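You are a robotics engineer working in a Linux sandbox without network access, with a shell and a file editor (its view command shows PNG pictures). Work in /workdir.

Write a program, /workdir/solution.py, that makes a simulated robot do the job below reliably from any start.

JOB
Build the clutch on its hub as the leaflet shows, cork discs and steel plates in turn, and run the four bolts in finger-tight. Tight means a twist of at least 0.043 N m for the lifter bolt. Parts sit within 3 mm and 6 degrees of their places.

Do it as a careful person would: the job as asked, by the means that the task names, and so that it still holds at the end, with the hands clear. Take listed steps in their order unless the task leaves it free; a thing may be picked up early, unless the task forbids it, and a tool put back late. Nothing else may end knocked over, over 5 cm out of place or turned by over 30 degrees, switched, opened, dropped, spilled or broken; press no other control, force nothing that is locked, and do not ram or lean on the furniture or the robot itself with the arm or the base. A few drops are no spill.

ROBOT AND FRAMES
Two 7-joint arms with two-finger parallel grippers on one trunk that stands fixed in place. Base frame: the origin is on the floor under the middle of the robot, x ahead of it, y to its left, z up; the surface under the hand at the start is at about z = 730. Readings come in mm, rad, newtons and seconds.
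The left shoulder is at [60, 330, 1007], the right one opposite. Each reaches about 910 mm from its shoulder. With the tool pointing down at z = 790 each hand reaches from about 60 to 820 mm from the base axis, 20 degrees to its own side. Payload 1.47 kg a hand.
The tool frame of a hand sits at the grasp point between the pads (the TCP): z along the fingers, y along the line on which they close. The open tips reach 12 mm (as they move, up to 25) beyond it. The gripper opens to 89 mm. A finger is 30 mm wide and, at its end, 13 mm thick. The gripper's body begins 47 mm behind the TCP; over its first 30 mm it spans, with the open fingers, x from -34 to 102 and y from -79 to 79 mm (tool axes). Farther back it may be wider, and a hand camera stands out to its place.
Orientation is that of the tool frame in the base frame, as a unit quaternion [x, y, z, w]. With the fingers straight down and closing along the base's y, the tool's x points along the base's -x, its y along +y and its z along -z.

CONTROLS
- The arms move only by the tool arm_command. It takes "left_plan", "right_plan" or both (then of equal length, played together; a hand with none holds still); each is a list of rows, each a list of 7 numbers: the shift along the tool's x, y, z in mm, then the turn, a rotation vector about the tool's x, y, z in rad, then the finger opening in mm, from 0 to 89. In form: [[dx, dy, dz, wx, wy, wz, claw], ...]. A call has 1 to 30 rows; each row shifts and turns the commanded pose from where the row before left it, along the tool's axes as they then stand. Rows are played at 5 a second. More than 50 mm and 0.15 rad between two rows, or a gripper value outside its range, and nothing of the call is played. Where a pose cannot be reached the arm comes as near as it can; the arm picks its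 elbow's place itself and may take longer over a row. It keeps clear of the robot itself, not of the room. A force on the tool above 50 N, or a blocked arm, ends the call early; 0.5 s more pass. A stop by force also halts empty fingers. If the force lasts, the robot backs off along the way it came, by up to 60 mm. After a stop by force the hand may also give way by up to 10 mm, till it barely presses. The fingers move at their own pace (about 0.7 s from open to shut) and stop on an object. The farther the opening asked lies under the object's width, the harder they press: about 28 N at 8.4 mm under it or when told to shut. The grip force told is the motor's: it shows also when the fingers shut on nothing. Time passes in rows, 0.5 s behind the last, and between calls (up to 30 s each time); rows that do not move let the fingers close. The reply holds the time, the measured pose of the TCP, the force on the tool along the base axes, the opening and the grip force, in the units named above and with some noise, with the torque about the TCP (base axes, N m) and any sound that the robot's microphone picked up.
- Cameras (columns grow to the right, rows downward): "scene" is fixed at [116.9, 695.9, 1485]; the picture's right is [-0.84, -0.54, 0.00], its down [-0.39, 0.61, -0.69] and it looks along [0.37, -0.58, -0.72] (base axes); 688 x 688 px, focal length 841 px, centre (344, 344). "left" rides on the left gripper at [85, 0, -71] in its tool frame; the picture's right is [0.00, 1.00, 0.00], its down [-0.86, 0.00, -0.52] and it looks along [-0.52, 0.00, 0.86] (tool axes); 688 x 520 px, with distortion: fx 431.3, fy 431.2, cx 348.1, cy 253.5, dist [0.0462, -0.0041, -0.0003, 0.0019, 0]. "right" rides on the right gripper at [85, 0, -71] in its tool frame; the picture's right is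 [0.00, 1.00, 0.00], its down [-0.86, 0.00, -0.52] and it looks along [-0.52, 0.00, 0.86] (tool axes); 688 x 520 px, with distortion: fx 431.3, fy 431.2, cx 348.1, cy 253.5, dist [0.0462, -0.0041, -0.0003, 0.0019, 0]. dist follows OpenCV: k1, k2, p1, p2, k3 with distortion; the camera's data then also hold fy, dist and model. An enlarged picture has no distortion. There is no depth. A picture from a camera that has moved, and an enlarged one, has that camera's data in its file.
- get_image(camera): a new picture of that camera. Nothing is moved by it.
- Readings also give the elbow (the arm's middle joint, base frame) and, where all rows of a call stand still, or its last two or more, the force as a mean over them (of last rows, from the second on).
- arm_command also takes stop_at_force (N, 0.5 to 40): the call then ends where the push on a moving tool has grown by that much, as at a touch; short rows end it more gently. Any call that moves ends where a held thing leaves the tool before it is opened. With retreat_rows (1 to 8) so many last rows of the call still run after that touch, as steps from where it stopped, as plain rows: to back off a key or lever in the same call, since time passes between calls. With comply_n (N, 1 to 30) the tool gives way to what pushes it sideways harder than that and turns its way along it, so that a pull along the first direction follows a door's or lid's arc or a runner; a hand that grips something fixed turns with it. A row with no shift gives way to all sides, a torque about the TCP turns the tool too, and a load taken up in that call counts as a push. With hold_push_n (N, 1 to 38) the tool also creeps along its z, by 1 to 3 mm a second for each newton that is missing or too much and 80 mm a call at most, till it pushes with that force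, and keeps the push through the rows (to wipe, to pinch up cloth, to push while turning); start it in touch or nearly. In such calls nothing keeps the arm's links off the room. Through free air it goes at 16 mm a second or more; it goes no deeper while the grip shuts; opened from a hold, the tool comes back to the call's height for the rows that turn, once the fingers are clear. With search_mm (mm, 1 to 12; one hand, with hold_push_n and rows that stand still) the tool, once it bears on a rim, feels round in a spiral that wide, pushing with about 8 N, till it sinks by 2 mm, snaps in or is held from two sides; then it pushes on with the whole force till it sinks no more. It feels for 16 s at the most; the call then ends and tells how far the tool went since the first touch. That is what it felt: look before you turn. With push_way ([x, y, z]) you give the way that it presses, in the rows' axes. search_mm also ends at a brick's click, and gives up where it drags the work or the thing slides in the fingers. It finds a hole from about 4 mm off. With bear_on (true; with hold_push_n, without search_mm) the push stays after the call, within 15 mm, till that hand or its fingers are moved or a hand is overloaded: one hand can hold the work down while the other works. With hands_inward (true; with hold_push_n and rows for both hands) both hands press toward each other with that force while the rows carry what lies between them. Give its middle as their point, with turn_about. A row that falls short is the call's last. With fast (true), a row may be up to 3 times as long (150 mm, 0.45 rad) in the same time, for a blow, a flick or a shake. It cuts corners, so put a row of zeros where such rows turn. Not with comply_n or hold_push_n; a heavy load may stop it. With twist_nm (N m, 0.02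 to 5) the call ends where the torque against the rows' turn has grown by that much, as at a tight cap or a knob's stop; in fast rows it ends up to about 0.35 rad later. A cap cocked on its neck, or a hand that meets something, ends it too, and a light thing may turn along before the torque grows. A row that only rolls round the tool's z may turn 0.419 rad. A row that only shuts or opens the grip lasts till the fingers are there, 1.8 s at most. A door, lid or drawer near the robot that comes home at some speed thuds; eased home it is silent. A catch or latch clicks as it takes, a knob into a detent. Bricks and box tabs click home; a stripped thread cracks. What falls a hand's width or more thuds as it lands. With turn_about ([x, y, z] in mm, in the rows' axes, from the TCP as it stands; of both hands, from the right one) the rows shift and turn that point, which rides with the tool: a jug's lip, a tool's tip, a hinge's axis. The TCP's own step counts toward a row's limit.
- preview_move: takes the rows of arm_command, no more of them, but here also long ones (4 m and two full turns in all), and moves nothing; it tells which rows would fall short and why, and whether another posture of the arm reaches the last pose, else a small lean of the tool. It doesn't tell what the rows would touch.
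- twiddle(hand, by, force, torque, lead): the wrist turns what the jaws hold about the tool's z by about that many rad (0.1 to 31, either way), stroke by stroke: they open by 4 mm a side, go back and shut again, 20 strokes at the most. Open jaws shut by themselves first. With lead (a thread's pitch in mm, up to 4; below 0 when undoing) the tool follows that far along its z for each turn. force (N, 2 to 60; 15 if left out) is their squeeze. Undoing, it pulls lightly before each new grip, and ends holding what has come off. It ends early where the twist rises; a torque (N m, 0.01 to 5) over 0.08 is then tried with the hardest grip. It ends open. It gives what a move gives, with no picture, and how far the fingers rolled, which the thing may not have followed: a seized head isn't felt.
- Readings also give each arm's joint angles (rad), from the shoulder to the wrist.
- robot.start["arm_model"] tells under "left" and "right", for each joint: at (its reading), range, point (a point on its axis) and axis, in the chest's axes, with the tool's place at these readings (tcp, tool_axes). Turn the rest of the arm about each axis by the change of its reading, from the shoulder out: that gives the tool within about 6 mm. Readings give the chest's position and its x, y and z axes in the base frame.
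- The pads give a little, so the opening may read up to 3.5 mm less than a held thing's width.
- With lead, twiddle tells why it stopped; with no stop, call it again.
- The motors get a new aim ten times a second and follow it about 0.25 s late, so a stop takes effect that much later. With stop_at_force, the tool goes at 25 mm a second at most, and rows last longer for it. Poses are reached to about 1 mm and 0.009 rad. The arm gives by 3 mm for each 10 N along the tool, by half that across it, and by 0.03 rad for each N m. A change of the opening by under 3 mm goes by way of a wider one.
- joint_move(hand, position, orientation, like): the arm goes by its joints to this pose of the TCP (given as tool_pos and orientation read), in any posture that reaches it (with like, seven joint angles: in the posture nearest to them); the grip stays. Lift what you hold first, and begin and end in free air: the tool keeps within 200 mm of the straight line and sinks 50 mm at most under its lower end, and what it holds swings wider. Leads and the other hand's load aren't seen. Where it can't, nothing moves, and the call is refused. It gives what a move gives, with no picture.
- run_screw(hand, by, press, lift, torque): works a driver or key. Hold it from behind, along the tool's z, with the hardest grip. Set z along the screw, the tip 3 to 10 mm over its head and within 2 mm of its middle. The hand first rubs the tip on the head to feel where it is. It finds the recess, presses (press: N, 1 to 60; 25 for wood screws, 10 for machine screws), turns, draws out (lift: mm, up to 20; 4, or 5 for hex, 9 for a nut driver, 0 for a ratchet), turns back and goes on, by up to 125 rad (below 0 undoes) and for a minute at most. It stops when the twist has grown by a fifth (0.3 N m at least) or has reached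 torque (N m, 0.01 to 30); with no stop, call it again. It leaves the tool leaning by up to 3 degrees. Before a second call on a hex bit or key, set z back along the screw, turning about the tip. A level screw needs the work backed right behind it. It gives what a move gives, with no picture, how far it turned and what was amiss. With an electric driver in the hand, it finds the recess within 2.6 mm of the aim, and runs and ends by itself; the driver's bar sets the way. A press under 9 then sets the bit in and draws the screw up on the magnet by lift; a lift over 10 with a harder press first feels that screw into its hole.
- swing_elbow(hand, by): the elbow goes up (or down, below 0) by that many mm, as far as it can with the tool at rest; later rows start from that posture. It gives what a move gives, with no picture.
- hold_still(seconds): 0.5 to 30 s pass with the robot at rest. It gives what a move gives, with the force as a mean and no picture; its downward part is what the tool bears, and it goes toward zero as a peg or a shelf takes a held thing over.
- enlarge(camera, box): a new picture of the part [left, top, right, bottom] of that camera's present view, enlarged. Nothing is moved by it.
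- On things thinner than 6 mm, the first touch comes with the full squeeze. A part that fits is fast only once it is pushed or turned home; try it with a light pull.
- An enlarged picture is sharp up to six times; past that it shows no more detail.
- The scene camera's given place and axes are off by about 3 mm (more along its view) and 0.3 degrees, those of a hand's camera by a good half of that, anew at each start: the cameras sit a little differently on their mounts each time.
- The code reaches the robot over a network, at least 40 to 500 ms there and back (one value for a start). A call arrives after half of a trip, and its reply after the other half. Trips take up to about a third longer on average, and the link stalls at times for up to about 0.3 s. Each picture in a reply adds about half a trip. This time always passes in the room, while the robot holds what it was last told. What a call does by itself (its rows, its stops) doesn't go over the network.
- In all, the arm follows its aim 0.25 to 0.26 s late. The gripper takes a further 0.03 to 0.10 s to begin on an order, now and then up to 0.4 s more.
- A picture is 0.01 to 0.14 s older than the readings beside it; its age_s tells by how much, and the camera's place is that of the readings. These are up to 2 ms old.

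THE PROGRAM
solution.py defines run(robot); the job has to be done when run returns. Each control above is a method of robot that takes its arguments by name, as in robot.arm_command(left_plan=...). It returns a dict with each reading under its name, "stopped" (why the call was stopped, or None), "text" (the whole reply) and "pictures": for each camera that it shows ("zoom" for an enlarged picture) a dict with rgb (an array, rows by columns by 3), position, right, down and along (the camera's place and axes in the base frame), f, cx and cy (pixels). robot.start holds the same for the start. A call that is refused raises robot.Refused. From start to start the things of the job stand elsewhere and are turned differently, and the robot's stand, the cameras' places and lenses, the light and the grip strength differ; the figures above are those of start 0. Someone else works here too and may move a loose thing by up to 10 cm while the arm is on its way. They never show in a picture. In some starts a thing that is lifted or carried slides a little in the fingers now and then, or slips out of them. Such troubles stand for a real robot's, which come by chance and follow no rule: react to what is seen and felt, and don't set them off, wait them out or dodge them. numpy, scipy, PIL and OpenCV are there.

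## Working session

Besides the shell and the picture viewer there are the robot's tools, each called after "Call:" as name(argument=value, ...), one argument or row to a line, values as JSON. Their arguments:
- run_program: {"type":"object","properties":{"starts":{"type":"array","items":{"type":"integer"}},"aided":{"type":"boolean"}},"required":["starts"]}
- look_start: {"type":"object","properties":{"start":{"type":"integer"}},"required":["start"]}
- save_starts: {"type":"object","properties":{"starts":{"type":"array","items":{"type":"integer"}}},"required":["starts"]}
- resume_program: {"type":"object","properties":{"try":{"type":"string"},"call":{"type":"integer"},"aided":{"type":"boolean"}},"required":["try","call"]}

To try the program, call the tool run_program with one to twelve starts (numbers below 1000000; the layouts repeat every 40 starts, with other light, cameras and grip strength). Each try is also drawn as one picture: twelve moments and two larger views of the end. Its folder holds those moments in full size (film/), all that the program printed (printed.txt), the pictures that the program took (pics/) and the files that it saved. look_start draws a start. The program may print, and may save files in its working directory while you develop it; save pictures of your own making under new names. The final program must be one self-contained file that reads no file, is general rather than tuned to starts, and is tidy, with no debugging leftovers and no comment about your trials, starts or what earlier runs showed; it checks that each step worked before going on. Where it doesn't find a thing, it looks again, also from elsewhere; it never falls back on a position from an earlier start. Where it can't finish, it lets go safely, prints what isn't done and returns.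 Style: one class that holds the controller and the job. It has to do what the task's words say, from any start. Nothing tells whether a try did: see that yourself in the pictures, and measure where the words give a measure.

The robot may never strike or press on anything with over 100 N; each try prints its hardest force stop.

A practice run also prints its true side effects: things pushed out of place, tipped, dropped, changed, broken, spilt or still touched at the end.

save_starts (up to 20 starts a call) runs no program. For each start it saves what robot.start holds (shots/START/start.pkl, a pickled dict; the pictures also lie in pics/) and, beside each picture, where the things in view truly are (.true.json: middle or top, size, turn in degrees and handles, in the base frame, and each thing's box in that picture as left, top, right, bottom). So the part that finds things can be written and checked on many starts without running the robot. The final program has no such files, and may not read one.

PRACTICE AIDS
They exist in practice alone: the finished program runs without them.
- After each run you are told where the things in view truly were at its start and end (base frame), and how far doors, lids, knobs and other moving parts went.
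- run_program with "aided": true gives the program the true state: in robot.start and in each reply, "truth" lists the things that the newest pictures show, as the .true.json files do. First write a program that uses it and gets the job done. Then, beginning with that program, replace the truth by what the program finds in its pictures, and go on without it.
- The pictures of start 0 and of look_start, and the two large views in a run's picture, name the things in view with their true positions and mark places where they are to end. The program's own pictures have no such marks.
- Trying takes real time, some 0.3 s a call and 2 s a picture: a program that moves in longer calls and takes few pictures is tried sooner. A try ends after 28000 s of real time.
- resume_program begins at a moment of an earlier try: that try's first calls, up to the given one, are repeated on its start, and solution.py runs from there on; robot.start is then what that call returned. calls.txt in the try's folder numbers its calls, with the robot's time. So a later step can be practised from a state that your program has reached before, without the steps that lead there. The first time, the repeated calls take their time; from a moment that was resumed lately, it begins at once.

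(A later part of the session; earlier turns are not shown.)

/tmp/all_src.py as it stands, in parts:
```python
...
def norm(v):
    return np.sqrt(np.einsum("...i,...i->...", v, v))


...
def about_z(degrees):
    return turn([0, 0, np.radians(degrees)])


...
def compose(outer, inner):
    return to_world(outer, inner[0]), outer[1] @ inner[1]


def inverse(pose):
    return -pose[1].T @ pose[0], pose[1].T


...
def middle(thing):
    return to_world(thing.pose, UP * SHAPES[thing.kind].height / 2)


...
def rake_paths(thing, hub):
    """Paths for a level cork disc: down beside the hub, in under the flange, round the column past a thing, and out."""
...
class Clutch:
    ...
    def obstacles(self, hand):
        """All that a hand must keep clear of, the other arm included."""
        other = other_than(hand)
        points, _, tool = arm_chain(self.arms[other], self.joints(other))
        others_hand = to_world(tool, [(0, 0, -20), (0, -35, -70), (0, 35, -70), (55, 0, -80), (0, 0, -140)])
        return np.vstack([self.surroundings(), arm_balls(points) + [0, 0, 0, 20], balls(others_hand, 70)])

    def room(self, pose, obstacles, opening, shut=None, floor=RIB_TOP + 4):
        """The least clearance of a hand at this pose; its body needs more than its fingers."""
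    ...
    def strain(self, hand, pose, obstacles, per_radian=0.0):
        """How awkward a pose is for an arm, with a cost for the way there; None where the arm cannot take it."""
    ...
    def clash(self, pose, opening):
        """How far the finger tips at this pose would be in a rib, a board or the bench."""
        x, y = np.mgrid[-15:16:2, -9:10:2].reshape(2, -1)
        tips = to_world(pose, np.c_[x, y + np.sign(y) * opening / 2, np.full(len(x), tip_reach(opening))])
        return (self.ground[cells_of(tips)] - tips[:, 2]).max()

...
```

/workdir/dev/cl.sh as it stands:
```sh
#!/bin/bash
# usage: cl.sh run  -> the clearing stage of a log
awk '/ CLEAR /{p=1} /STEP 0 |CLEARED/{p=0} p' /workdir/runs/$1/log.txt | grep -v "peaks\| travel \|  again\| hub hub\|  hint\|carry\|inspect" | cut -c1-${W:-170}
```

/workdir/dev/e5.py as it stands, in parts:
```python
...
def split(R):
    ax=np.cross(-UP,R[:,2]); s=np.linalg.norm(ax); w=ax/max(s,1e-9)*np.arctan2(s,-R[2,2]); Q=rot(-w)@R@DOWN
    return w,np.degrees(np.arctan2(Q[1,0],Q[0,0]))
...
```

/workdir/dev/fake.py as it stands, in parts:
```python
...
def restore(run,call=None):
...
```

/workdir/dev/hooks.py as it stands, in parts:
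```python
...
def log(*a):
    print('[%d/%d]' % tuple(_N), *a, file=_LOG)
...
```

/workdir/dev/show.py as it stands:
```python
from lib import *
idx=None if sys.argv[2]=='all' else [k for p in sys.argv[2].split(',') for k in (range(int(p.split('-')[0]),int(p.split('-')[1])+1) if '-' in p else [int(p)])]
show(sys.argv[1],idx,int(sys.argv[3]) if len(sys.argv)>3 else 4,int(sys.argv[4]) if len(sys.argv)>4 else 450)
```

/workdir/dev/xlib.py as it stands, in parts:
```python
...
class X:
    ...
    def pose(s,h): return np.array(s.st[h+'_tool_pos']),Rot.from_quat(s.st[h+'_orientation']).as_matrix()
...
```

View /workdir/view/a.png

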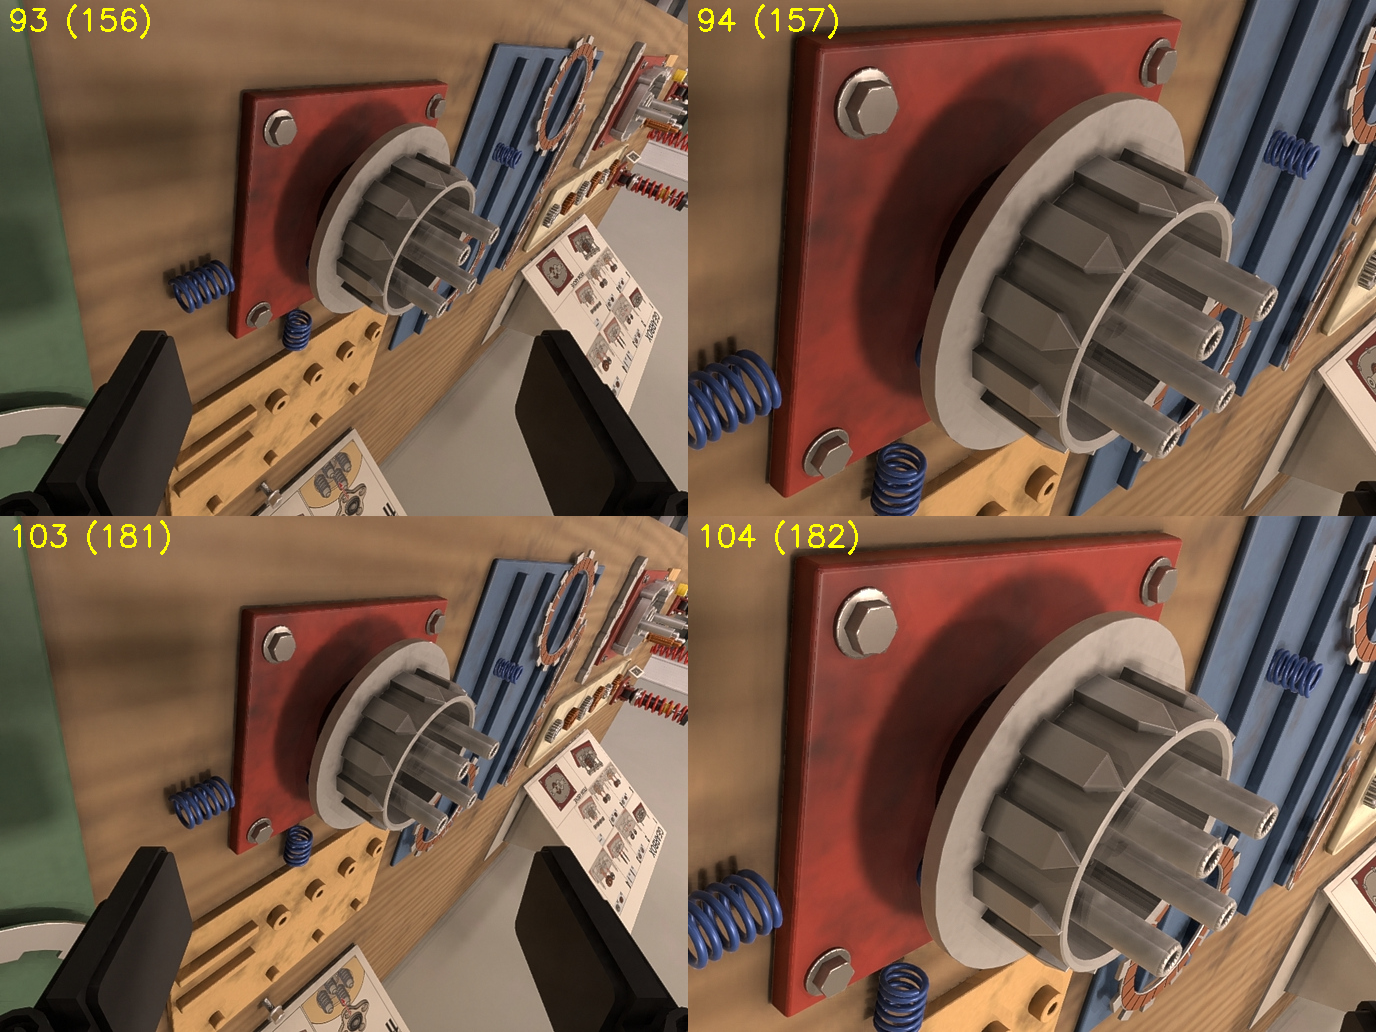

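```bash
cd /workdir/dev; grep -H "NO RAKE\|rake stopped" ../runs/067_start*/log.txt | sed 's/.*start//; s/.log.txt//' | cut -c1-110; cat > why_rake.py <<'EOF'
from fake import *
import sys, collections, re
for s in (73,78,56,41,46,49,50,51,53,48):
    L=open(f'/workdir/runs/067_start{s}/log.txt').read().split('\n')
    calls=[(int(re.match(r'\[(\d+)',l).group(1)),l.split()[3]) for l in L if 'NO RAKE' in l][:2]
    for call,hand in calls:
        c=restore(f'067_start{s}',call)
        if not c.load[hand]: print(s,call,'no load'); continue
        prev=[l for l in L if ' RAKE ' in l and 'NO RAKE' not in l and int(re.match(r'\[(\d+)',l).group(1))<call][-1]
        rel=np.array(prev.split('rel')[1].strip(' []').split(),float)
        thing=min(c.loose,key=lambda t:norm(middle(t)-c.hub.pose[0]-rel))
        obs=c.obstacles(hand); held=c.load[hand].held
        for path in rake_paths(thing,c.hub):
            out=[]
            for yaw in range(0,360,30):
                poses=[compose((p,about_z(yaw)),inverse(held)) for p in path]
                ch=(*poses[:2],*poses[2:-2:2],*poses[-2:])
                r=min(c.room(p,obs,20) for p in ch); cl=max(c.clash(p,20) for p in ch)
                st=sum(c.strain(hand,p,obs) is None for p in ch)
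                if r>-3: out.append((yaw,round(r,1),round(cl,1),st))
            print(s,call,hand,rel[:2].round(),out)
EOF
timeout 500 python3 -u why_rake.py
```

```text
147:[126/85] NO RAKE left True
147:[153/95] NO RAKE right True
147:[178/105] NO RAKE left True
147:[209/115]   rake stopped at -25.923392321415555 84.02936593858763 [-1.3, -0.1, 0.8]
41:[282/157]   rake stopped at 177.4614164688893 97.06709530173686 [-0.4, 0.1, 0.2]
41:[336/175] NO RAKE left True
41:[404/200]   rake stopped at 176.98603397874473 105.2923456714541 [-2.6, -0.3, 2.5]
46:[182/120] NO RAKE left True
46:[208/129] NO RAKE left True
46:[235/138] NO RAKE right True
46:[260/146] NO RAKE right True
46:[284/154] NO RAKE left True
46:[310/162]   rake stopped at -128.82634043443645 106.37517410483194 [0.1, 0.0, 0.3]
49:[175/106]   rake stopped at -179.75957637885946 92.92144768765021 [-0.8, -0.5, 0.3]
49:[208/117]   rake stopped at -179.93961941337255 89.32555527455403 [0.1, 0.0, -0.2]
50:[248/134] NO RAKE left True
50:[273/142] NO RAKE right True
50:[297/150] NO RAKE left True
51:[330/167] NO RAKE left True
51:[357/176]   rake stopped at 26.237768595263947 118.06767181732519 [-0.5, -0.3, 0.8]
53:[424/199]   rake stopped at -92.96135808113317 102.01081332006136 [0.0, -0.5, -0.6]
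56:[263/126]   rake stopped at -140.80805555905374 84.85201772906122 [-2.0, -0.3, 3.3]
56:[322/148] NO RAKE left True
56:[349/158] NO RAKE right True
71:[337/183]   rake stopped at -160.77711132489307 101.92815470521758 [-0.8, -0.5, -0.2]
73:[174/102] NO RAKE left True
73:[199/111] NO RAKE right True
73:[289/145] NO RAKE left True
73:[314/154] NO RAKE right True
73:[381/180] NO RAKE left True
73:[408/190] NO RAKE right True
78:[200/121] NO RAKE right True
78:[225/130] NO RAKE right True
78:[251/139] NO RAKE right True
78:[276/148] NO RAKE left True
78:[305/157] NO RAKE right True
78:[330/166] NO RAKE right True
78:[372/182] NO RAKE left True
78:[433/205] NO RAKE left True
73 174 left [-29. -25.] [(30, np.float64(0.9), np.float64(-0.8), 0), (60, np.float64(3.6), np.float64(-0.9), 0), (90, np.float64(9.4), np.float64(-13.8), 12), (120, np.float64(16.4), np.float64(-7.8), 12), (150, np.float64(1.7), np.float64(-7.8), 0), (180, np.float64(-0.2), np.float64(-0.8), 0)]
73 174 left [-29. -25.] [(90, np.float64(2.9), np.float64(-0.8), 12), (120, np.float64(15.4), np.float64(-0.9), 12), (150, np.float64(6.1), np.float64(-0.9), 2), (180, np.float64(0.3), np.float64(-0.9), 0), (210, np.float64(0.3), np.float64(-1.0), 0)]
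73 199 right [-29. -25.] [(0, np.float64(8.9), np.float64(-13.3), 12), (30, np.float64(15.7), np.float64(-7.3), 12), (60, np.float64(1.7), np.float64(-7.3), 12), (90, np.float64(-0.7), np.float64(-0.3), 12), (300, np.float64(0.7), np.float64(-0.3), 7), (330, np.float64(3.4), np.float64(-13.3), 9)]
73 199 right [-29. -25.] [(0, np.float64(2.9), np.float64(-0.3), 12), (30, np.float64(14.8), np.float64(-0.3), 12), (60, np.float64(6.2), np.float64(-0.3), 12), (90, np.float64(-0.3), np.float64(-0.3), 12), (120, np.float64(-0.3), np.float64(-0.3), 12)]
78 200 right [-44. -13.] [(60, np.float64(-1.1), np.float64(-7.4), 0), (90, np.float64(9.8), np.float64(-13.4), 3), (120, np.float64(18.4), np.float64(-7.6), 12), (150, np.float64(24.2), np.float64(-7.4), 11), (180, np.float64(17.2), np.float64(-13.4), 3), (210, np.float64(5.6), np.float64(-13.4), 4)]
78 200 right [-44. -13.] [(120, np.float64(-0.1), np.float64(-13.4), 12), (150, np.float64(1.6), np.float64(-7.5), 8), (180, np.float64(13.3), np.float64(-0.6), 5), (210, np.float64(17.3), np.float64(-0.4), 6), (240, np.float64(6.4), np.float64(-7.4), 1), (270, np.float64(-0.0), np.float64(-0.5), 0)]
78 225 right [-44. -13.] [(150, np.float64(-2.4), np.float64(-11.4), 12), (180, np.float64(18.2), np.float64(-6.3), 12), (210, np.float64(22.7), np.float64(-12.3), 12), (240, np.float64(6.8), np.float64(-12.3), 2)]
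78 225 right [-44. -13.] [(210, np.float64(10.2), np.float64(-6.3), 11), (240, np.float64(22.2), np.float64(0.7), 2), (270, np.float64(12.4), np.float64(-6.3), 8)]
56 322 left [-44.  13.] [(60, np.float64(14.1), np.float64(-6.0), 10), (90, np.float64(10.9), np.float64(-11.9), 12), (120, np.float64(-0.7), np.float64(-11.9), 12)]
56 322 left [-44.  13.] [(90, np.float64(8.1), np.float64(-11.9), 12), (120, np.float64(22.4), np.float64(-7.5), 12), (150, np.float64(9.8), np.float64(1.0), 6)]
56 349 right [-44.  13.] [(0, np.float64(-0.9), np.float64(-11.2), 9), (270, np.float64(-2.8), np.float64(1.8), 12), (300, np.float64(18.5), np.float64(-5.2), 12), (330, np.float64(8.3), np.float64(-11.2), 12)]
56 349 right [-44.  13.] [(0, np.float64(27.3), np.float64(-5.1), 12), (30, np.float64(9.0), np.float64(1.8), 2), (330, np.float64(14.6), np.float64(-11.2), 12)]
41 336 left [-17.  37.] [(180, np.float64(-0.4), np.float64(-6.9), 4), (210, np.float64(-1.8), np.float64(-6.9), 12), (240, np.float64(12.0), np.float64(0.1), 11), (270, np.float64(16.2), np.float64(-6.9), 0), (300, np.float64(5.2), np.float64(-6.9), 0), (330, np.float64(1.5), np.float64(-12.8), 0)]
41 336 left [-17.  37.] [(0, np.float64(-0.7), np.float64(0.2), 0), (210, np.float64(-0.7), np.float64(0.2), 12), (240, np.float64(5.4), np.float64(0.2), 6), (270, np.float64(4.6), np.float64(0.2), 0), (300, np.float64(15.1), np.float64(0.1), 0), (330, np.float64(1.4), np.float64(-12.8), 0)]
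46 182 left [ 15. -37.] [(180, np.float64(5.5), np.float64(-13.4), 12), (210, np.float64(3.8), np.float64(-0.4), 12), (240, np.float64(0.7), np.float64(-0.4), 2), (270, np.float64(5.4), np.float64(-0.4), 2), (300, np.float64(-2.1), np.float64(-13.4), 2)]
46 182 left [ 15. -37.] [(0, np.float64(-0.1), np.float64(-0.4), 0), (210, np.float64(-0.1), np.float64(-7.4), 12), (240, np.float64(2.7), np.float64(-7.4), 0), (270, np.float64(-1.5), np.float64(-0.4), 3), (300, np.float64(-1.5), np.float64(-0.4), 4), (330, np.float64(2.1), np.float64(-0.4), 2)]
46 208 left [ 15. -36.] [(210, np.float64(5.2), np.float64(-13.2), 12), (240, np.float64(2.7), np.float64(-0.2), 12), (270, np.float64(-0.3), np.float64(-0.2), 2), (300, np.float64(5.6), np.float64(-0.2), 2), (330, np.float64(-2.5), np.float64(-13.2), 3)]
46 208 left [ 15. -36.] [(0, np.float64(0.8), np.float64(-0.2), 2), (30, np.float64(-0.3), np.float64(-0.2), 0), (240, np.float64(-0.3), np.float64(-7.2), 12), (270, np.float64(1.2), np.float64(-7.2), 1), (300, np.float64(-1.7), np.float64(-0.2), 3), (330, np.float64(-1.7), np.float64(-0.2), 5)]
50 248 left [12. 38.] [(90, np.float64(-0.7), np.float64(0.2), 0), (120, np.float64(1.9), np.float64(0.2), 0), (150, np.float64(13.4), np.float64(0.2), 12), (180, np.float64(17.1), np.float64(0.2), 12), (210, np.float64(6.3), np.float64(0.2), 0), (240, np.float64(-0.7), np.float64(0.2), 0)]
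50 248 left [12. 38.] [(150, np.float64(5.0), np.float64(-6.8), 12), (180, np.float64(8.9), np.float64(0.2), 12), (210, np.float64(18.0), np.float64(0.2), 0), (240, np.float64(14.2), np.float64(0.1), 0), (270, np.float64(4.9), np.float64(0.1), 0), (300, np.float64(-1.0), np.float64(-12.8), 0)]
50 273 right [12. 38.] [(90, np.float64(-1.4), np.float64(0.2), 0), (120, np.float64(20.7), np.float64(0.2), 0), (150, np.float64(12.2), np.float64(0.2), 10), (180, np.float64(2.4), np.float64(0.2), 12)]
50 273 right [12. 38.] [(120, np.float64(-1.7), np.float64(0.2), 0), (150, np.float64(15.1), np.float64(0.2), 9), (180, np.float64(21.2), np.float64(0.2), 12), (210, np.float64(10.0), np.float64(-0.8), 12)]
51 330 left [ 2. 38.] [(210, np.float64(-2.5), np.float64(1.0), 12), (240, np.float64(4.4), np.float64(1.0), 12), (270, np.float64(2.5), np.float64(1.0), 12), (300, np.float64(-1.8), np.float64(-6.0), 0), (330, np.float64(-2.2), np.float64(-5.0), 0)]
51 330 left [ 2. 38.] [(0, np.float64(2.6), np.float64(-12.0), 1), (270, np.float64(-0.4), np.float64(-6.0), 12), (300, np.float64(2.4), np.float64(-6.0), 0), (330, np.float64(6.6), np.float64(-6.0), 0)]
```

```bash
cd /workdir; grep -H "SHOVE" runs/06[0-6]_start*/log.txt | sed 's/runs.//; s/.log.txt//; s/ sc [0-9.]*//; s/yaw [-0-9.]*//' | awk '{print}' | sed 's/\[ */[/g; s/  */ /g' | cut -c1-210 | tail -70
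```

```text
064_start130:[544/251] SHOVE right spring [392.43 -36.75 738.65] tilt 0.6 rel [12.07 38.07 11.65] way [0.94 -0.34 0. ] 58.0 slope 32 bite 8 cost 4.9 blockers []
064_start130:[582/272] SHOVE left spring [366.75 -111.45 738.89] tilt 0.7 rel [-13.52 -36.56 11.89] way [0.87 -0.5 0. ] 58.0 slope 32 bite 6 cost 7.6 blockers []
064_start130:[620/291] SHOVE right spring [369.33 -111.35 738.98] tilt 1.2 rel [-11.12 -36.5 11.98] way [-0.94 0.34 0. ] 62.0 slope 27 bite 8 cost 9.0 blockers []
064_start130:[677/307] SHOVE left spring [395.61 -42.17 738.75] tilt 0.1 rel [15.36 32.57 11.75] way [-0.77 0.64 0. ] 50.0 slope 27 bite 6 cost 9.0 blockers [('bolt', [97.0, 89.0])]
064_start130:[706/316] SHOVE left spring [395.61 -42.17 738.75] tilt 0.1 rel [15.36 32.57 11.75] way [-0.77 0.64 0. ] 50.0 slope 27 bite 6 cost 7.0 blockers []
064_start130:[783/338] SHOVE left spring [361.05 -102.69 743.56] tilt 47.8 rel [-27.31 -28.88 12.95] way [-0.64 0.77 0. ] 70.0 slope 38 bite 4 cost 10.6 blockers []
064_start130:[843/372] SHOVE right spring [361.64 -102.26 738.77] tilt 1.2 rel [-18.55 -27.3 11.77] way [-0.94 0.34 0. ] 54.0 slope 23 bite 6 cost 14.7 blockers []
064_start130:[943/399] SHOVE left spring [351.79 -94.29 739.96] tilt 0.5 rel [-28.38 -19.57 12.96] way [-0.87 0.5 0. ] 54.0 slope 23 bite 4 cost 16.7 blockers []
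064_start130:[959/402] SHOVE left spring [351.79 -94.29 739.96] tilt 0.5 rel [-28.38 -19.57 12.96] way [0.5 -0.87 0. ] 62.0 slope 32 bite 2 cost 18.3 blockers []
064_start130:[973/405] SHOVE left spring [351.79 -94.29 739.96] tilt 0.5 rel [-28.38 -19.57 12.96] way [-0.87 0.5 0. ] 54.0 slope 23 bite 4 cost 19.7 blockers []
064_start130:[989/408] SHOVE left spring [351.79 -94.29 739.96] tilt 0.5 rel [-28.38 -19.57 12.96] way [0.5 -0.87 0. ] 62.0 slope 32 bite 2 cost 21.3 blockers []
064_start130:[1003/411] SHOVE left spring [351.79 -94.29 739.96] tilt 0.5 rel [-28.38 -19.57 12.96] way [-0.87 0.5 0. ] 54.0 slope 23 bite 4 cost 22.7 blockers []
064_start130:[1019/414] SHOVE left spring [351.79 -94.29 739.96] tilt 0.5 rel [-28.38 -19.57 12.96] way [0.5 -0.87 0. ] 62.0 slope 32 bite 2 cost 24.3 blockers []
064_start130:[1033/417] SHOVE left spring [351.79 -94.29 739.96] tilt 0.5 rel [-28.38 -19.57 12.96] way [-0.87 0.5 0. ] 54.0 slope 23 bite 4 cost 25.7 blockers []
064_start130:[1049/420] SHOVE left spring [351.79 -94.29 739.96] tilt 0.5 rel [-28.38 -19.57 12.96] way [0.5 -0.87 0. ] 62.0 slope 32 bite 2 cost 27.3 blockers []
064_start130:[1063/423] SHOVE left spring [351.79 -94.29 739.96] tilt 0.5 rel [-28.38 -19.57 12.96] way [-0.87 0.5 0. ] 54.0 slope 23 bite 4 cost 28.7 blockers []
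064_start130:[1079/426] SHOVE left spring [351.79 -94.29 739.96] tilt 0.5 rel [-28.38 -19.57 12.96] way [0.5 -0.87 0. ] 62.0 slope 32 bite 2 cost 30.3 blockers []
064_start130:[1093/429] SHOVE left spring [351.79 -94.29 739.96] tilt 0.5 rel [-28.38 -19.57 12.96] way [-0.87 0.5 0. ] 54.0 slope 23 bite 4 cost 31.7 blockers []
064_start130:[1109/432] SHOVE left spring [351.79 -94.29 739.96] tilt 0.5 rel [-28.38 -19.57 12.96] way [0.5 -0.87 0. ] 62.0 slope 32 bite 2 cost 33.3 blockers []
064_start130:[1123/435] SHOVE left spring [351.79 -94.29 739.96] tilt 0.5 rel [-28.38 -19.57 12.96] way [-0.87 0.5 0. ] 54.0 slope 23 bite 4 cost 34.7 blockers []
064_start130:[1139/438] SHOVE left spring [351.79 -94.29 739.96] tilt 0.5 rel [-28.38 -19.57 12.96] way [0.5 -0.87 0. ] 62.0 slope 32 bite 2 cost 36.3 blockers []
064_start130:[1153/441] SHOVE left spring [351.79 -94.29 739.96] tilt 0.5 rel [-28.38 -19.57 12.96] way [-0.87 0.5 0. ] 54.0 slope 23 bite 4 cost 37.7 blockers []
064_start130:[1169/444] SHOVE left spring [351.79 -94.29 739.96] tilt 0.5 rel [-28.38 -19.57 12.96] way [0.5 -0.87 0. ] 62.0 slope 32 bite 2 cost 39.3 blockers []
064_start130:[1183/447] SHOVE left spring [351.79 -94.29 739.96] tilt 0.5 rel [-28.38 -19.57 12.96] way [-0.87 0.5 0. ] 54.0 slope 23 bite 4 cost 40.7 blockers []
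064_start130:[1200/450] SHOVE left spring [351.79 -94.29 739.96] tilt 0.5 rel [-28.38 -19.57 12.96] way [0.5 -0.87 0. ] 62.0 slope 32 bite 2 cost 42.3 blockers []
064_start134:[520/260] SHOVE right spring [387.06 -84.25 738.69] tilt 1.2 rel [-42.82 40.35 11.68] way [0.64 0.77 0. ] 34.0 slope 45 bite 10 cost 2.0 blockers []
064_start134:[579/284] SHOVE right star [479.88 -146.63 736.39] tilt 1.0 rel [49.9 -21.84 2.24] way [0.87 0.5 0. ] 54.0 slope 38 bite 8 cost 4.5 blockers []
064_start134:[608/298] SHOVE right star [505.22 -115.7 733.65] tilt 6.6 rel [75.61 9.02 -0.53] way [0.87 -0.5 0. ] 26.0 slope 38 bite 10 cost 1.9 blockers []
064_start134:[684/333] SHOVE right star [508.73 -120.27 733.82] tilt 9.6 rel [79.33 4.51 -0.38] way [0.64 0.77 0. ] 26.0 slope 45 bite 8 cost 1.6 blockers []
064_start147:[509/252] SHOVE right spring [583.36 -130.1 737.48] tilt 0.9 rel [3.58 -55.49 10.48] way [0.87 -0.5 0. ] 22.0 slope 38 bite 10 cost 2.2 blockers []
064_start147:[563/273] SHOVE right spring [620.69 -103.71 737.89] tilt 0.7 rel [41.04 -29.04 10.89] way [0.87 0.5 0. ] 30.0 slope 38 bite 10 cost 3.5 blockers []
064_start147:[599/292] SHOVE right spring [626.74 -94.06 738.9 ] tilt 0.2 rel [47.04 -19.25 11.9 ] way [0.77 0.64 0. ] 34.0 slope 38 bite 10 cost 6.8 blockers []
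064_start147:[635/311] SHOVE right spring [630.01 -82.66 737.43] tilt 1.0 rel [50.46 -7.95 10.42] way [0.77 0.64 0. ] 30.0 slope 32 bite 6 cost 8.7 blockers []
064_start149:[837/372] SHOVE right bolt [310.99 10.27 740.07] tilt 0.5 rel [-18.46 35.08 12.27] way [0.77 0.64 0. ] 50.0 slope 27 bite 8 cost 3.4 blockers []
064_start149:[845/374] SHOVE right bolt [310.99 10.27 740.07] tilt 0.5 rel [-18.46 35.08 12.27] way [0.77 0.64 0. ] 50.0 slope 27 bite 8 cost 6.4 blockers []
064_start149:[853/376] SHOVE right bolt [310.99 10.27 740.07] tilt 0.5 rel [-18.46 35.08 12.27] way [-0.94 -0.34 0. ] 50.0 slope 27 bite 10 cost 7.7 blockers []
064_start149:[879/386] SHOVE right bolt [309.53 8.65 739.37] tilt 0.2 rel [-19.91 33.53 11.57] way [-0.64 -0.77 0. ] 70.0 slope 27 bite 6 cost 8.8 blockers []
064_start149:[887/388] SHOVE right bolt [309.53 8.65 739.37] tilt 0.2 rel [-19.91 33.53 11.57] way [0.77 0.64 0. ] 50.0 slope 27 bite 8 cost 9.4 blockers []
064_start149:[893/390] SHOVE right bolt [309.53 8.65 739.37] tilt 0.2 rel [-19.91 33.53 11.57] way [-0.94 -0.34 0. ] 50.0 slope 27 bite 8 cost 10.7 blockers []
064_start149:[922/400] SHOVE right bolt [309.7 8.6 739.47] tilt 0.3 rel [-19.7 33.51 11.67] way [-0.64 -0.77 0. ] 70.0 slope 27 bite 6 cost 11.8 blockers []
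064_start149:[930/402] SHOVE right bolt [309.7 8.6 739.47] tilt 0.3 rel [-19.7 33.51 11.67] way [0.77 0.64 0. ] 50.0 slope 27 bite 8 cost 12.4 blockers []
064_start149:[936/404] SHOVE right bolt [309.7 8.6 739.47] tilt 0.3 rel [-19.7 33.51 11.67] way [-0.94 -0.34 0. ] 50.0 slope 27 bite 8 cost 13.7 blockers []
064_start149:[962/415] SHOVE left bolt [276.29 -8.56 747.22] tilt 100.7 rel [-50.9 6.59 7.33] way [-0.34 0.94 0. ] 38.0 slope 32 bite 8 cost 5.2 blockers []
064_start149:[996/427] SHOVE left bolt [282.81 14.6 740.62] tilt 70.8 rel [-49.89 30.44 5.98] way [-0.5 0.87 0. ] 46.0 slope 23 bite 2 cost 15.3 blockers []
064_start149:[1007/430] SHOVE left bolt [283.27 14.31 740.57] tilt 70.7 rel [-49.4 30.14 5.94] way [-0.5 0.87 0. ] 46.0 slope 23 bite 2 cost 18.3 blockers []
064_start149:[1078/453] SHOVE right bolt [240.01 21.75 748.43] tilt 179.2 rel [-89.58 46.71 0.23] way [0.64 -0.77 0. ] 22.0 slope 90 bite 0 cost 0.8 blockers []
065_start111:[336/166] SHOVE right spring [470.63 -92.06 739.21] tilt 0.5 rel [40.78 32.77 12.21] way [0.94 -0.34 0. ] 30.0 slope 38 bite 10 cost 3.5 blockers []
065_start111:[433/208] SHOVE right spring [398.13 -97.56 739.86] tilt 0.4 rel [-31.74 27.14 12.86] way [0.77 0.64 0. ] 62.0 slope 32 bite 8 cost 3.6 blockers []
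065_start170:[388/189] SHOVE left spring [333.93 -86.2 739.74] tilt 0.4 rel [-46.45 -11.83 12.74] way [0.34 -0.94 0. ] 58.0 slope 45 bite 10 cost 2.9 blockers []
065_start170:[477/230] SHOVE left spring [392.11 -36.69 739.26] tilt 0.8 rel [11.53 37.82 12.26] way [0.94 -0.34 0. ] 62.0 slope 27 bite 8 cost 5.6 blockers []
065_start189:[754/342] SHOVE right bolt [310.51 11.15 739.97] tilt 0.1 rel [-19.4 36.23 12.17] way [0.5 0.87 0. ] 42.0 slope 27 bite 4 cost 8.2 blockers []
065_start189:[785/353] SHOVE right bolt [322.38 34.06 745.9 ] tilt 69.9 rel [-3.53 50.42 11.4 ] way [0.77 0.64 0. ] 30.0 slope 38 bite 6 cost 4.7 blockers []
065_start189:[811/364] SHOVE left bolt [343.34 33.83 748.83] tilt 106.7 rel [18.51 50.56 7.89] way [0.77 -0.64 0. ] 74.0 slope 38 bite 8 cost 5.3 blockers []
065_start65:[929/408] SHOVE left bolt [857.77 78.86 749.69] tilt 179.5 rel [327.76 203.71 1.49] way [0.17 -0.98 0. ] 22.0 slope 38 bite 8 cost 2.5 blockers []
065_start65:[988/427] SHOVE left bolt [859.89 63.22 748.53] tilt 179.2 rel [329.88 188.01 0.33] way [0.17 -0.98 0. ] 22.0 slope 32 bite 8 cost 2.9 blockers []
065_start65:[1048/446] SHOVE left bolt [862.61 48.13 747.34] tilt 179.1 rel [332.66 172.85 -0.86] way [-0. -1. 0.] 22.0 slope 32 bite 4 cost 7.0 blockers []
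065_start65:[1090/461] SHOVE left bolt [579.77 -97.72 737.95] tilt 0.5 rel [49.87 27.08 10.15] way [0.94 -0.34 0. ] 22.0 slope 32 bite 10 cost 3.6 blockers []
065_start68:[752/339] SHOVE right bolt [485.19 -20.74 739.16] tilt 0.3 rel [-44.57 3.96 11.36] way [-0.17 -0.98 0. ] 50.0 slope 32 bite 8 cost 4.1 blockers []
065_start68:[777/350] SHOVE left bolt [487.71 -57.33 748.46] tilt 100.9 rel [-32.88 -36.56 8.53] way [0.87 -0.5 0. ] 62.0 slope 32 bite 10 cost 4.1 blockers []
065_start68:[798/357] SHOVE left bolt [534.69 -95.41 747.99] tilt 100.2 rel [11.52 -63.11 8.18] way [0.77 -0.64 0. ] 22.0 slope 32 bite 8 cost 3.5 blockers []
065_start72:[426/212] SHOVE right spring [558.99 -150.98 741.31] tilt 1.1 rel [28.65 -26.05 14.31] way [0.77 0.64 0. ] 58.0 slope 27 bite 8 cost 5.4 blockers []
065_start73:[211/118] SHOVE right star [414.74 -336.85 742.09] tilt 19.8 rel [84.24 -210.69 7.71] way [-0. -1. 0.] 22.0 slope 90 bite 0 cost 4.8 blockers [('steel', [76.0, -184.0]), ('steel', [151.0, -241.0])]
065_start73:[274/144] SHOVE right star [412.83 -334.57 741.35] tilt 17.9 rel [82.42 -208.51 7.01] way [0. 1. 0.] 22.0 slope 90 bite 0 cost 2.8 blockers [('steel', [76.0, -184.0])]
065_start73:[486/247] SHOVE right spring [357.11 -148.91 740.42] tilt 1.5 rel [27. -23.7 13.42] way [0.64 0.77 0. ] 62.0 slope 27 bite 6 cost 6.6 blockers []
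065_start78:[719/331] SHOVE right bolt [284.26 -33.69 740.09] tilt 1.5 rel [-45.67 -9.08 12.29] way [-0.17 -0.98 0. ] 38.0 slope 32 bite 8 cost 3.4 blockers []
065_start79:[524/249] SHOVE right spring [381.97 -116.69 738.36] tilt 0.8 rel [1.77 -42.08 11.36] way [0.94 0.34 0. ] 70.0 slope 27 bite 8 cost 7.8 blockers [('bolt', [52.0, -87.0])]
065_start79:[545/257] SHOVE right spring [381.97 -116.69 738.36] tilt 0.8 rel [1.77 -42.08 11.36] way [0.94 0.34 0. ] 70.0 slope 27 bite 8 cost 5.8 blockers []
065_start79:[755/336] SHOVE right bolt [394.39 15.76 732.07] tilt 70.9 rel [8.91 82.46 -2.59] way [1. 0. 0.] 22.0 slope 60 bite 8 cost 1.1 blockers []
065_start79:[959/409] SHOVE right bolt [384.2 -32.75 737.6 ] tilt 0.6 rel [4.09 41.82 9.79] way [0.94 -0.34 0. ] 66.0 slope 32 bite 8 cost 5.5 blockers []
065_start79:[984/420] SHOVE left bolt [428.07 -56.76 747.51] tilt 101.3 rel [46.38 8.04 7.52] way [0.64 -0.77 0. ] 38.0 slope 32 bite 8 cost 4.1 blockers []
```

```bash
cd /workdir; for s in 49 46 53 147; do echo "=== $s"; W=170 dev/cl.sh 067_start$s | grep  "RAKE\|rake\|STOP\|grip" | grep -v "rake from" | head -24 | cut -c1-150; done
```

```text
=== 49
[97/76] RAKE spring [409.97  10.42 740.05] tilt 1.2 yaw -60.1 sc 0.66 rel [-20.02  35.08  13.05]
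[103/80] grip left bolt cost 0.4 room 11.0 final at [336.16   2.21 748.05] tilt 0 below 3.5 width 10.5 clash -14.6 z [ 0.2   0.16 -0.97]
[114/83] arm_command STOP stopped in row 14 (left hand): touch
[116/83] RAKE spring [409.97  10.42 740.05] tilt 1.2 yaw -60.1 sc 0.66 rel [-19.93  35.12  13.05]
[123/88] grip right steel cost 0.4 room 6.2 final at [ 351.37 -109.76  741.36] tilt 5 below 4.0 width 13.8 clash -5.3 z [-0.01  0.09 -1.  ]
[134/91] arm_command STOP stopped in row 8 (right hand): touch
[136/91] RAKE spring [409.97  10.42 740.05] tilt 1.2 yaw -60.1 sc 0.66 rel [-19.93  35.12  13.05]
[143/95] grip left cork cost 0.0 room 35.0 final at [481.35 155.9  745.06] tilt 0 below 4.5 width 19.7 clash -4.6 z [-0.  0. -1.]
[154/98] arm_command STOP stopped in row 8 (left hand): touch
[156/98] RAKE spring [409.97  10.42 740.05] tilt 1.2 yaw -60.1 sc 0.66 rel [-19.93  35.12  13.05]
[164/103] grip right cork cost 0.0 room 20.3 final at [524.74 -52.22 744.73] tilt 0 below 4.5 width 19.7 clash -10.3 z [-0.  0. -1.]
[175/106] arm_command STOP stopped in row 3 (right hand): touch
[175/106]   rake stopped at -179.75957637885946 92.92144768765021 [-0.8, -0.5, 0.3]
[180/107] arm_command STOP stopped in row 9 (right hand): touch
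[189/110] RAKE spring [409.97  10.42 740.05] tilt 1.2 yaw -60.1 sc 0.66 rel [-19.94  35.04  13.05]
[196/114] grip left cork cost 0.0 room 26.2 final at [424.57 189.37 748.95] tilt 7 below 4.5 width 19.7 clash -3.5 z [ 0.08  0.09 -0.99]
[208/117] arm_command STOP stopped in row 3 (left hand): touch
[208/117]   rake stopped at -179.93961941337255 89.32555527455403 [0.1, 0.0, -0.2]
[213/118] arm_command STOP stopped in row 10 (left hand): touch
[222/123] RAKE spring [409.97  10.42 740.05] tilt 1.2 yaw -60.1 sc 0.66 rel [-19.85  34.97  13.05]
[229/127] grip left cork cost 0.0 room 31.6 final at [445.54 170.81 748.26] tilt 7 below 4.5 width 19.7 clash -3.0 z [ 0.07  0.09 -0.99]
[240/130] arm_command STOP stopped in row 8 (left hand): touch
[242/130] RAKE spring [409.97  10.42 740.05] tilt 1.2 yaw -60.1 sc 0.66 rel [-19.85  34.97  13.05]
[248/134] grip left cork cost 0.0 room 31.5 final at [443.57 150.23 747.88] tilt 7 below 4.5 width 19.7 clash -0.4 z [ 0.08  0.09 -0.99]
=== 46
[107/86] RAKE spring [545.04 -61.5  739.28] tilt 0.1 yaw 134.9 sc 0.81 rel [ 15.08 -36.51  12.28]
[115/92] grip right spring cost 0.7 room 4.5 final at [602.01 -88.74 745.53] tilt 1 below 7.0 width 16.0 clash -9.1 z [-0.35  0.35 -0.87]
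[128/95] arm_command STOP stopped in row 12 (right hand): touch
[130/95] RAKE spring [545.04 -61.5  739.28] tilt 0.1 yaw 134.9 sc 0.81 rel [ 15.09 -36.59  12.28]
[136/99] grip right bolt cost 0.2 room 10.5 final at [ 459.46 -116.92  747.9 ] tilt 0 below 3.5 width 10.5 clash -14.5 z [ 0.19 -0.17 -0.97]
[146/102] arm_command STOP stopped in row 14 (right hand): touch
[148/102] RAKE spring [545.04 -61.5  739.28] tilt 0.1 yaw 134.9 sc 0.81 rel [ 15.21 -36.53  12.28]
[160/112] grip left cork cost 0.0 room 25.1 final at [671.9   96.96 740.34] tilt 6 below 4.5 width 19.7 clash -0.4 z [ 0.    0.11 -0.99]
[172/117] grip left cork cost 0.1 room 19.9 final at [485.74 176.16 746.81] tilt 9 below 4.5 width 19.7 clash -1.7 z [ 0.14  0.07 -0.99]
[182/120] NO RAKE left True
[184/120] arm_command STOP stopped in row 7 (left hand): touch
[192/123] RAKE spring [545.04 -61.5  739.28] tilt 0.1 yaw 134.9 sc 0.81 rel [ 15.18 -36.48  12.28]
[198/126] grip left cork cost 3.0 room 34.8 final at [601.13 250.27 744.72] tilt 0 below 4.5 width 19.7 clash -4.3 z [ 0.  0. -1.]
[208/129] NO RAKE left True
[210/129] arm_command STOP stopped in row 7 (left hand): touch
[217/132] RAKE spring [545.04 -61.5  739.28] tilt 0.1 yaw 134.9 sc 0.81 rel [ 15.21 -36.42  12.28]
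[222/134] grip right cork cost 5.0 room 27.9 final at [549.33 216.   743.32] tilt 7 below 6.5 width 16.9 clash -1.7 z [ 0.01  0.39 -0.92]
[235/138] NO RAKE right True
[237/138] arm_command STOP stopped in row 12 (right hand): touch
[246/141] RAKE spring [545.04 -61.5  739.28] tilt 0.1 yaw 134.9 sc 0.81 rel [ 15.2  -36.43  12.28]
[250/143] grip right cork cost 8.0 room 24.5 final at [505.53 169.18 748.61] tilt 7 below 6.5 width 16.9 clash -2.2 z [ 0.5  -0.06 -0.87]
[260/146] NO RAKE right True
[262/146] arm_command STOP stopped in row 11 (right hand): touch
[271/149] RAKE spring [545.04 -61.5  739.28] tilt 0.1 yaw 134.9 sc 0.81 rel [ 15.15 -36.42  12.28]
=== 53
[106/85] RAKE spring [ 415.53 -159.33  739.73] tilt 0.2 yaw 30.0 sc 0.73 rel [-14.4  -34.48  12.73]
[112/90] grip right spring cost 0.7 room 11.7 final at [ 484.82 -217.31  746.23] tilt 1 below 7.0 width 16.0 clash -9.8 z [-0.    0.5  -0.87]
[123/93] arm_command STOP stopped in row 13 (right hand): touch
[125/93] RAKE spring [ 415.53 -159.33  739.73] tilt 0.2 yaw 30.0 sc 0.73 rel [-14.48 -34.31  12.73]
[133/98] grip left cork cost 0.0 room 4.3 final at [472.83 -10.16 742.9 ] tilt 3 below 4.5 width 19.7 clash -3.3 z [ 0.    0.05 -1.  ]
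[151/102] arm_command STOP stopped in row 9 (left hand): touch
[158/105] RAKE spring [ 415.53 -159.33  739.73] tilt 0.2 yaw 30.0 sc 0.73 rel [-14.36 -34.35  12.73]
[165/109] grip left cork cost 0.4 room 30.5 final at [423.66  78.24 746.21] tilt 6 below 4.5 width 19.7 clash -3.5 z [ 0.08 -0.06 -0.99]
[180/116] grip left cork cost 0.0 room 34.4 final at [537.46 107.89 744.26] tilt 0 below 4.5 width 19.7 clash -3.9 z [-0.  0. -1.]
[196/120] arm_command STOP stopped in row 13 (left hand): touch
[203/123] RAKE spring [ 415.53 -159.33  739.73] tilt 0.2 yaw 30.0 sc 0.73 rel [-14.3  -34.33  12.73]
[209/126] grip left cork cost 0.0 room 23.5 final at [565.75   1.18 743.64] tilt 6 below 4.5 width 19.7 clash -0.8 z [-0.1  -0.01 -0.99]
[225/130] arm_command STOP stopped in row 13 (left hand): touch
[232/133] RAKE spring [ 415.53 -159.33  739.73] tilt 0.2 yaw 30.0 sc 0.73 rel [-14.26 -34.28  12.73]
[238/136] grip left cork cost 0.0 room 29.7 final at [548.73  16.65 745.44] tilt 6 below 4.5 width 19.7 clash -2.4 z [-0.1  -0.01 -0.99]
[255/140] arm_command STOP stopped in row 14 (left hand): touch
[262/143] RAKE spring [ 415.53 -159.33  739.73] tilt 0.2 yaw 30.0 sc 0.73 rel [-14.18 -34.26  12.73]
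[268/146] grip left cork cost 2.9 room 18.4 final at [589.54  -5.94 741.43] tilt 6 below 4.5 width 19.7 clash 0.7 z [-0.1  -0.01 -0.99]
[284/150] arm_command STOP stopped in row 12 (left hand): touch
[291/153] RAKE spring [ 415.53 -159.33  739.73] tilt 0.2 yaw 30.0 sc 0.73 rel [-14.17 -34.27  12.73]
[297/156] grip left cork cost 3.4 room 23.6 final at [549.05  66.28 744.77] tilt 6 below 6.5 width 16.9 clash -1.3 z [ 0.16  0.42 -0.89]
[311/163] grip left cork cost 1.2 room 26.7 final at [588.79 159.63 743.88] tilt 8 below 4.5 width 19.7 clash 0.1 z [-0.14  0.03 -0.99]
[329/167] arm_command STOP stopped in row 15 (left hand): touch
[336/170] RAKE spring [ 415.53 -159.33  739.73] tilt 0.2 yaw 30.0 sc 0.73 rel [-14.14 -34.25  12.73]
=== 147
[92/71] RAKE spring [ 621.15 -103.55  736.83] tilt 0.4 yaw 0.5 sc 0.75 rel [ 40.97 -28.73   9.83]
[98/75] grip right bolt cost 1.0 room 5.4 final at [648.74 -41.96 747.98] tilt 0 below 3.5 width 10.5 clash -14.1 z [ 0.01 -0.   -1.  ]
[108/78] arm_command STOP stopped in row 13 (right hand): touch
[110/78] RAKE spring [ 621.15 -103.55  736.83] tilt 0.4 yaw 0.5 sc 0.75 rel [ 41.09 -28.82   9.83]
[116/82] grip left cork cost 0.0 room 15.6 final at [591.86 199.28 744.4 ] tilt 0 below 4.5 width 19.7 clash -4.0 z [-0.  0. -1.]
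[126/85] NO RAKE left True
[128/85] arm_command STOP stopped in row 8 (left hand): touch
[137/89] RAKE spring [ 620.65 -104.03  737.42] tilt 0.6 yaw 0.7 sc 0.75 rel [ 40.51 -29.15  10.42]
[143/92] grip right cork cost 5.1 room 22.4 final at [707.1  118.39 746.31] tilt 6 below 6.5 width 16.9 clash -2.2 z [ 0.17  0.48 -0.86]
[153/95] NO RAKE right True
[155/95] arm_command STOP stopped in row 12 (right hand): touch
[164/99] RAKE spring [ 621.25 -103.74  738.12] tilt 0.7 yaw 0.8 sc 0.75 rel [ 41.03 -28.93  11.12]
[169/102] grip left cork cost 6.0 room 25.7 final at [705.04  70.98 744.34] tilt 6 below 6.5 width 16.9 clash -1.6 z [ 0.16 -0.39 -0.91]
[178/105] NO RAKE left True
[180/105] arm_command STOP stopped in row 12 (left hand): touch
[188/109] RAKE spring [ 621.35 -104.4   737.39] tilt 0.8 yaw 0.7 sc 0.75 rel [ 41.08 -29.58  10.39]
[194/112] grip right cork cost 9.1 room 18.2 final at [723.62  48.9  743.28] tilt 6 below 6.5 width 16.9 clash -0.3 z [ 0.53 -0.35 -0.77]
[209/115] arm_command STOP stopped in row 16 (right hand): touch
[209/115]   rake stopped at -25.923392321415555 84.02936593858763 [-1.3, -0.1, 0.8]
[210/115] arm_command STOP stopped in row 3 (right hand): touch
[211/115] arm_command STOP stopped in row 7 (right hand): the held thing left the tool
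[279/168] grip right steel cost 8.0 room -0.1 final at [ 511.86 -350.84  739.62] tilt 9 below 0.5 width 13.8 clash -1.0 z [ 0.15  0.   -0.99]
[294/174] grip right steel cost 7.7 room -0.0 final at [ 525.88 -267.72  743.89] tilt 8 below 0.5 width 13.8 clash -4.0 z [ 0.15  0.01 -0.99]
[309/179] grip right steel cost 7.6 room 0.1 final at [ 545.9  -331.79  746.04] tilt 9 below 0.5 width 13.8 clash -5.7 z [ 0.16 -0.   -0.99]
```

```bash
cd /workdir/dev; timeout 100 python3 show.py 067_start49 107,108,109,110,118,119 3 560
```

```text
(no output)
```

View /workdir/view/a.png

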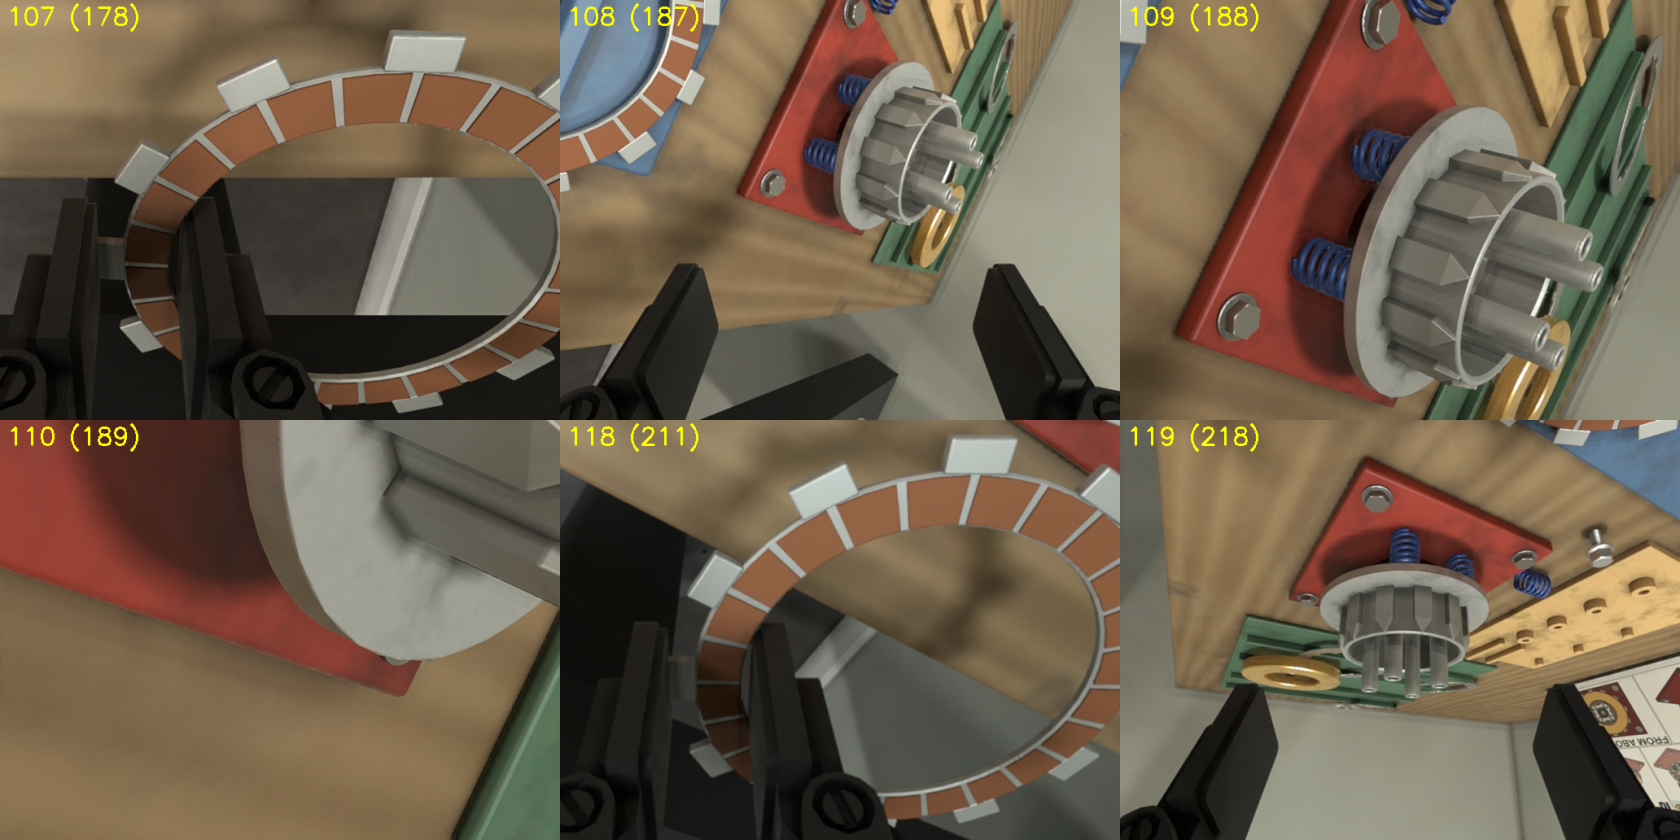

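```bash
cd /workdir; grep -h "WEIGHT" runs/06[6-7]_start*/log.txt | sed 's/.*WEIGHT //; s/[][,]//g' | awk '{print $1,$4}' > /tmp/w.txt; python3 - <<'EOF'
import numpy as np
R=[l.split() for l in open('/tmp/w.txt')]
for k in('cork','steel'):
    a=np.sort([float(r[1]) for r in R if r[0]==k]); print(k,len(a),a.mean().round(3),a.std().round(3),a[:6],a[-6:])
EOF
grep -n "COLUMN\|LAST_CORK\|CORK_TEETH =" src/*.py | cut -c1-170; cat dev/ed.py
```

```text
cork 97 -0.253 0.063 [-0.4  -0.39 -0.39 -0.36 -0.35 -0.35] [-0.16 -0.16 -0.16 -0.13 -0.07 -0.01]
steel 18 -0.377 0.119 [-0.5  -0.49 -0.47 -0.47 -0.44 -0.44] [-0.37 -0.36 -0.35 -0.3  -0.13 -0.02]
src/b_shapes.py:69:             (0, 0, 34.2, 39, FLANGE_TOP, DRUM_TOP - 6), (0, 0, 0, COLUMN, 0, FLANGE_TOP),
src/b_shapes.py:95:COLUMN, FLANGE, CORK_TEETH = 25.0, 51.8, 57.0
src/b_shapes.py:100:LAST_CORK = 6
src/e_room.py:226:    bearing, inside, outside = heading(middle(thing) - hub.pose[0]), COLUMN + CORK_TEETH + 2.5, 2 * CORK_TEETH + 4
src/q_job.py:365:            if number == LAST_CORK:
def sub(p,a,b,n=1):
    p=p if '/' in p else [f for f in __import__('glob').glob('/workdir/src/*.py') if f.split('/')[-1].startswith(p)][0]
    s=open(p).read(); assert a in s,(p,a); assert n==0 or s.count(a)==1,('many',a); open(p,'w').write(s.replace(a,b))
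def cut(p,a,b,new):
    p=p if '/' in p else [f for f in __import__('glob').glob('/workdir/src/*.py') if f.split('/')[-1].startswith(p)][0]
    s=open(p).read(); i=s.index(a); j=s.index(b,i) if b else len(s); open(p,'w').write(s[:i]+new+s[j:])
```

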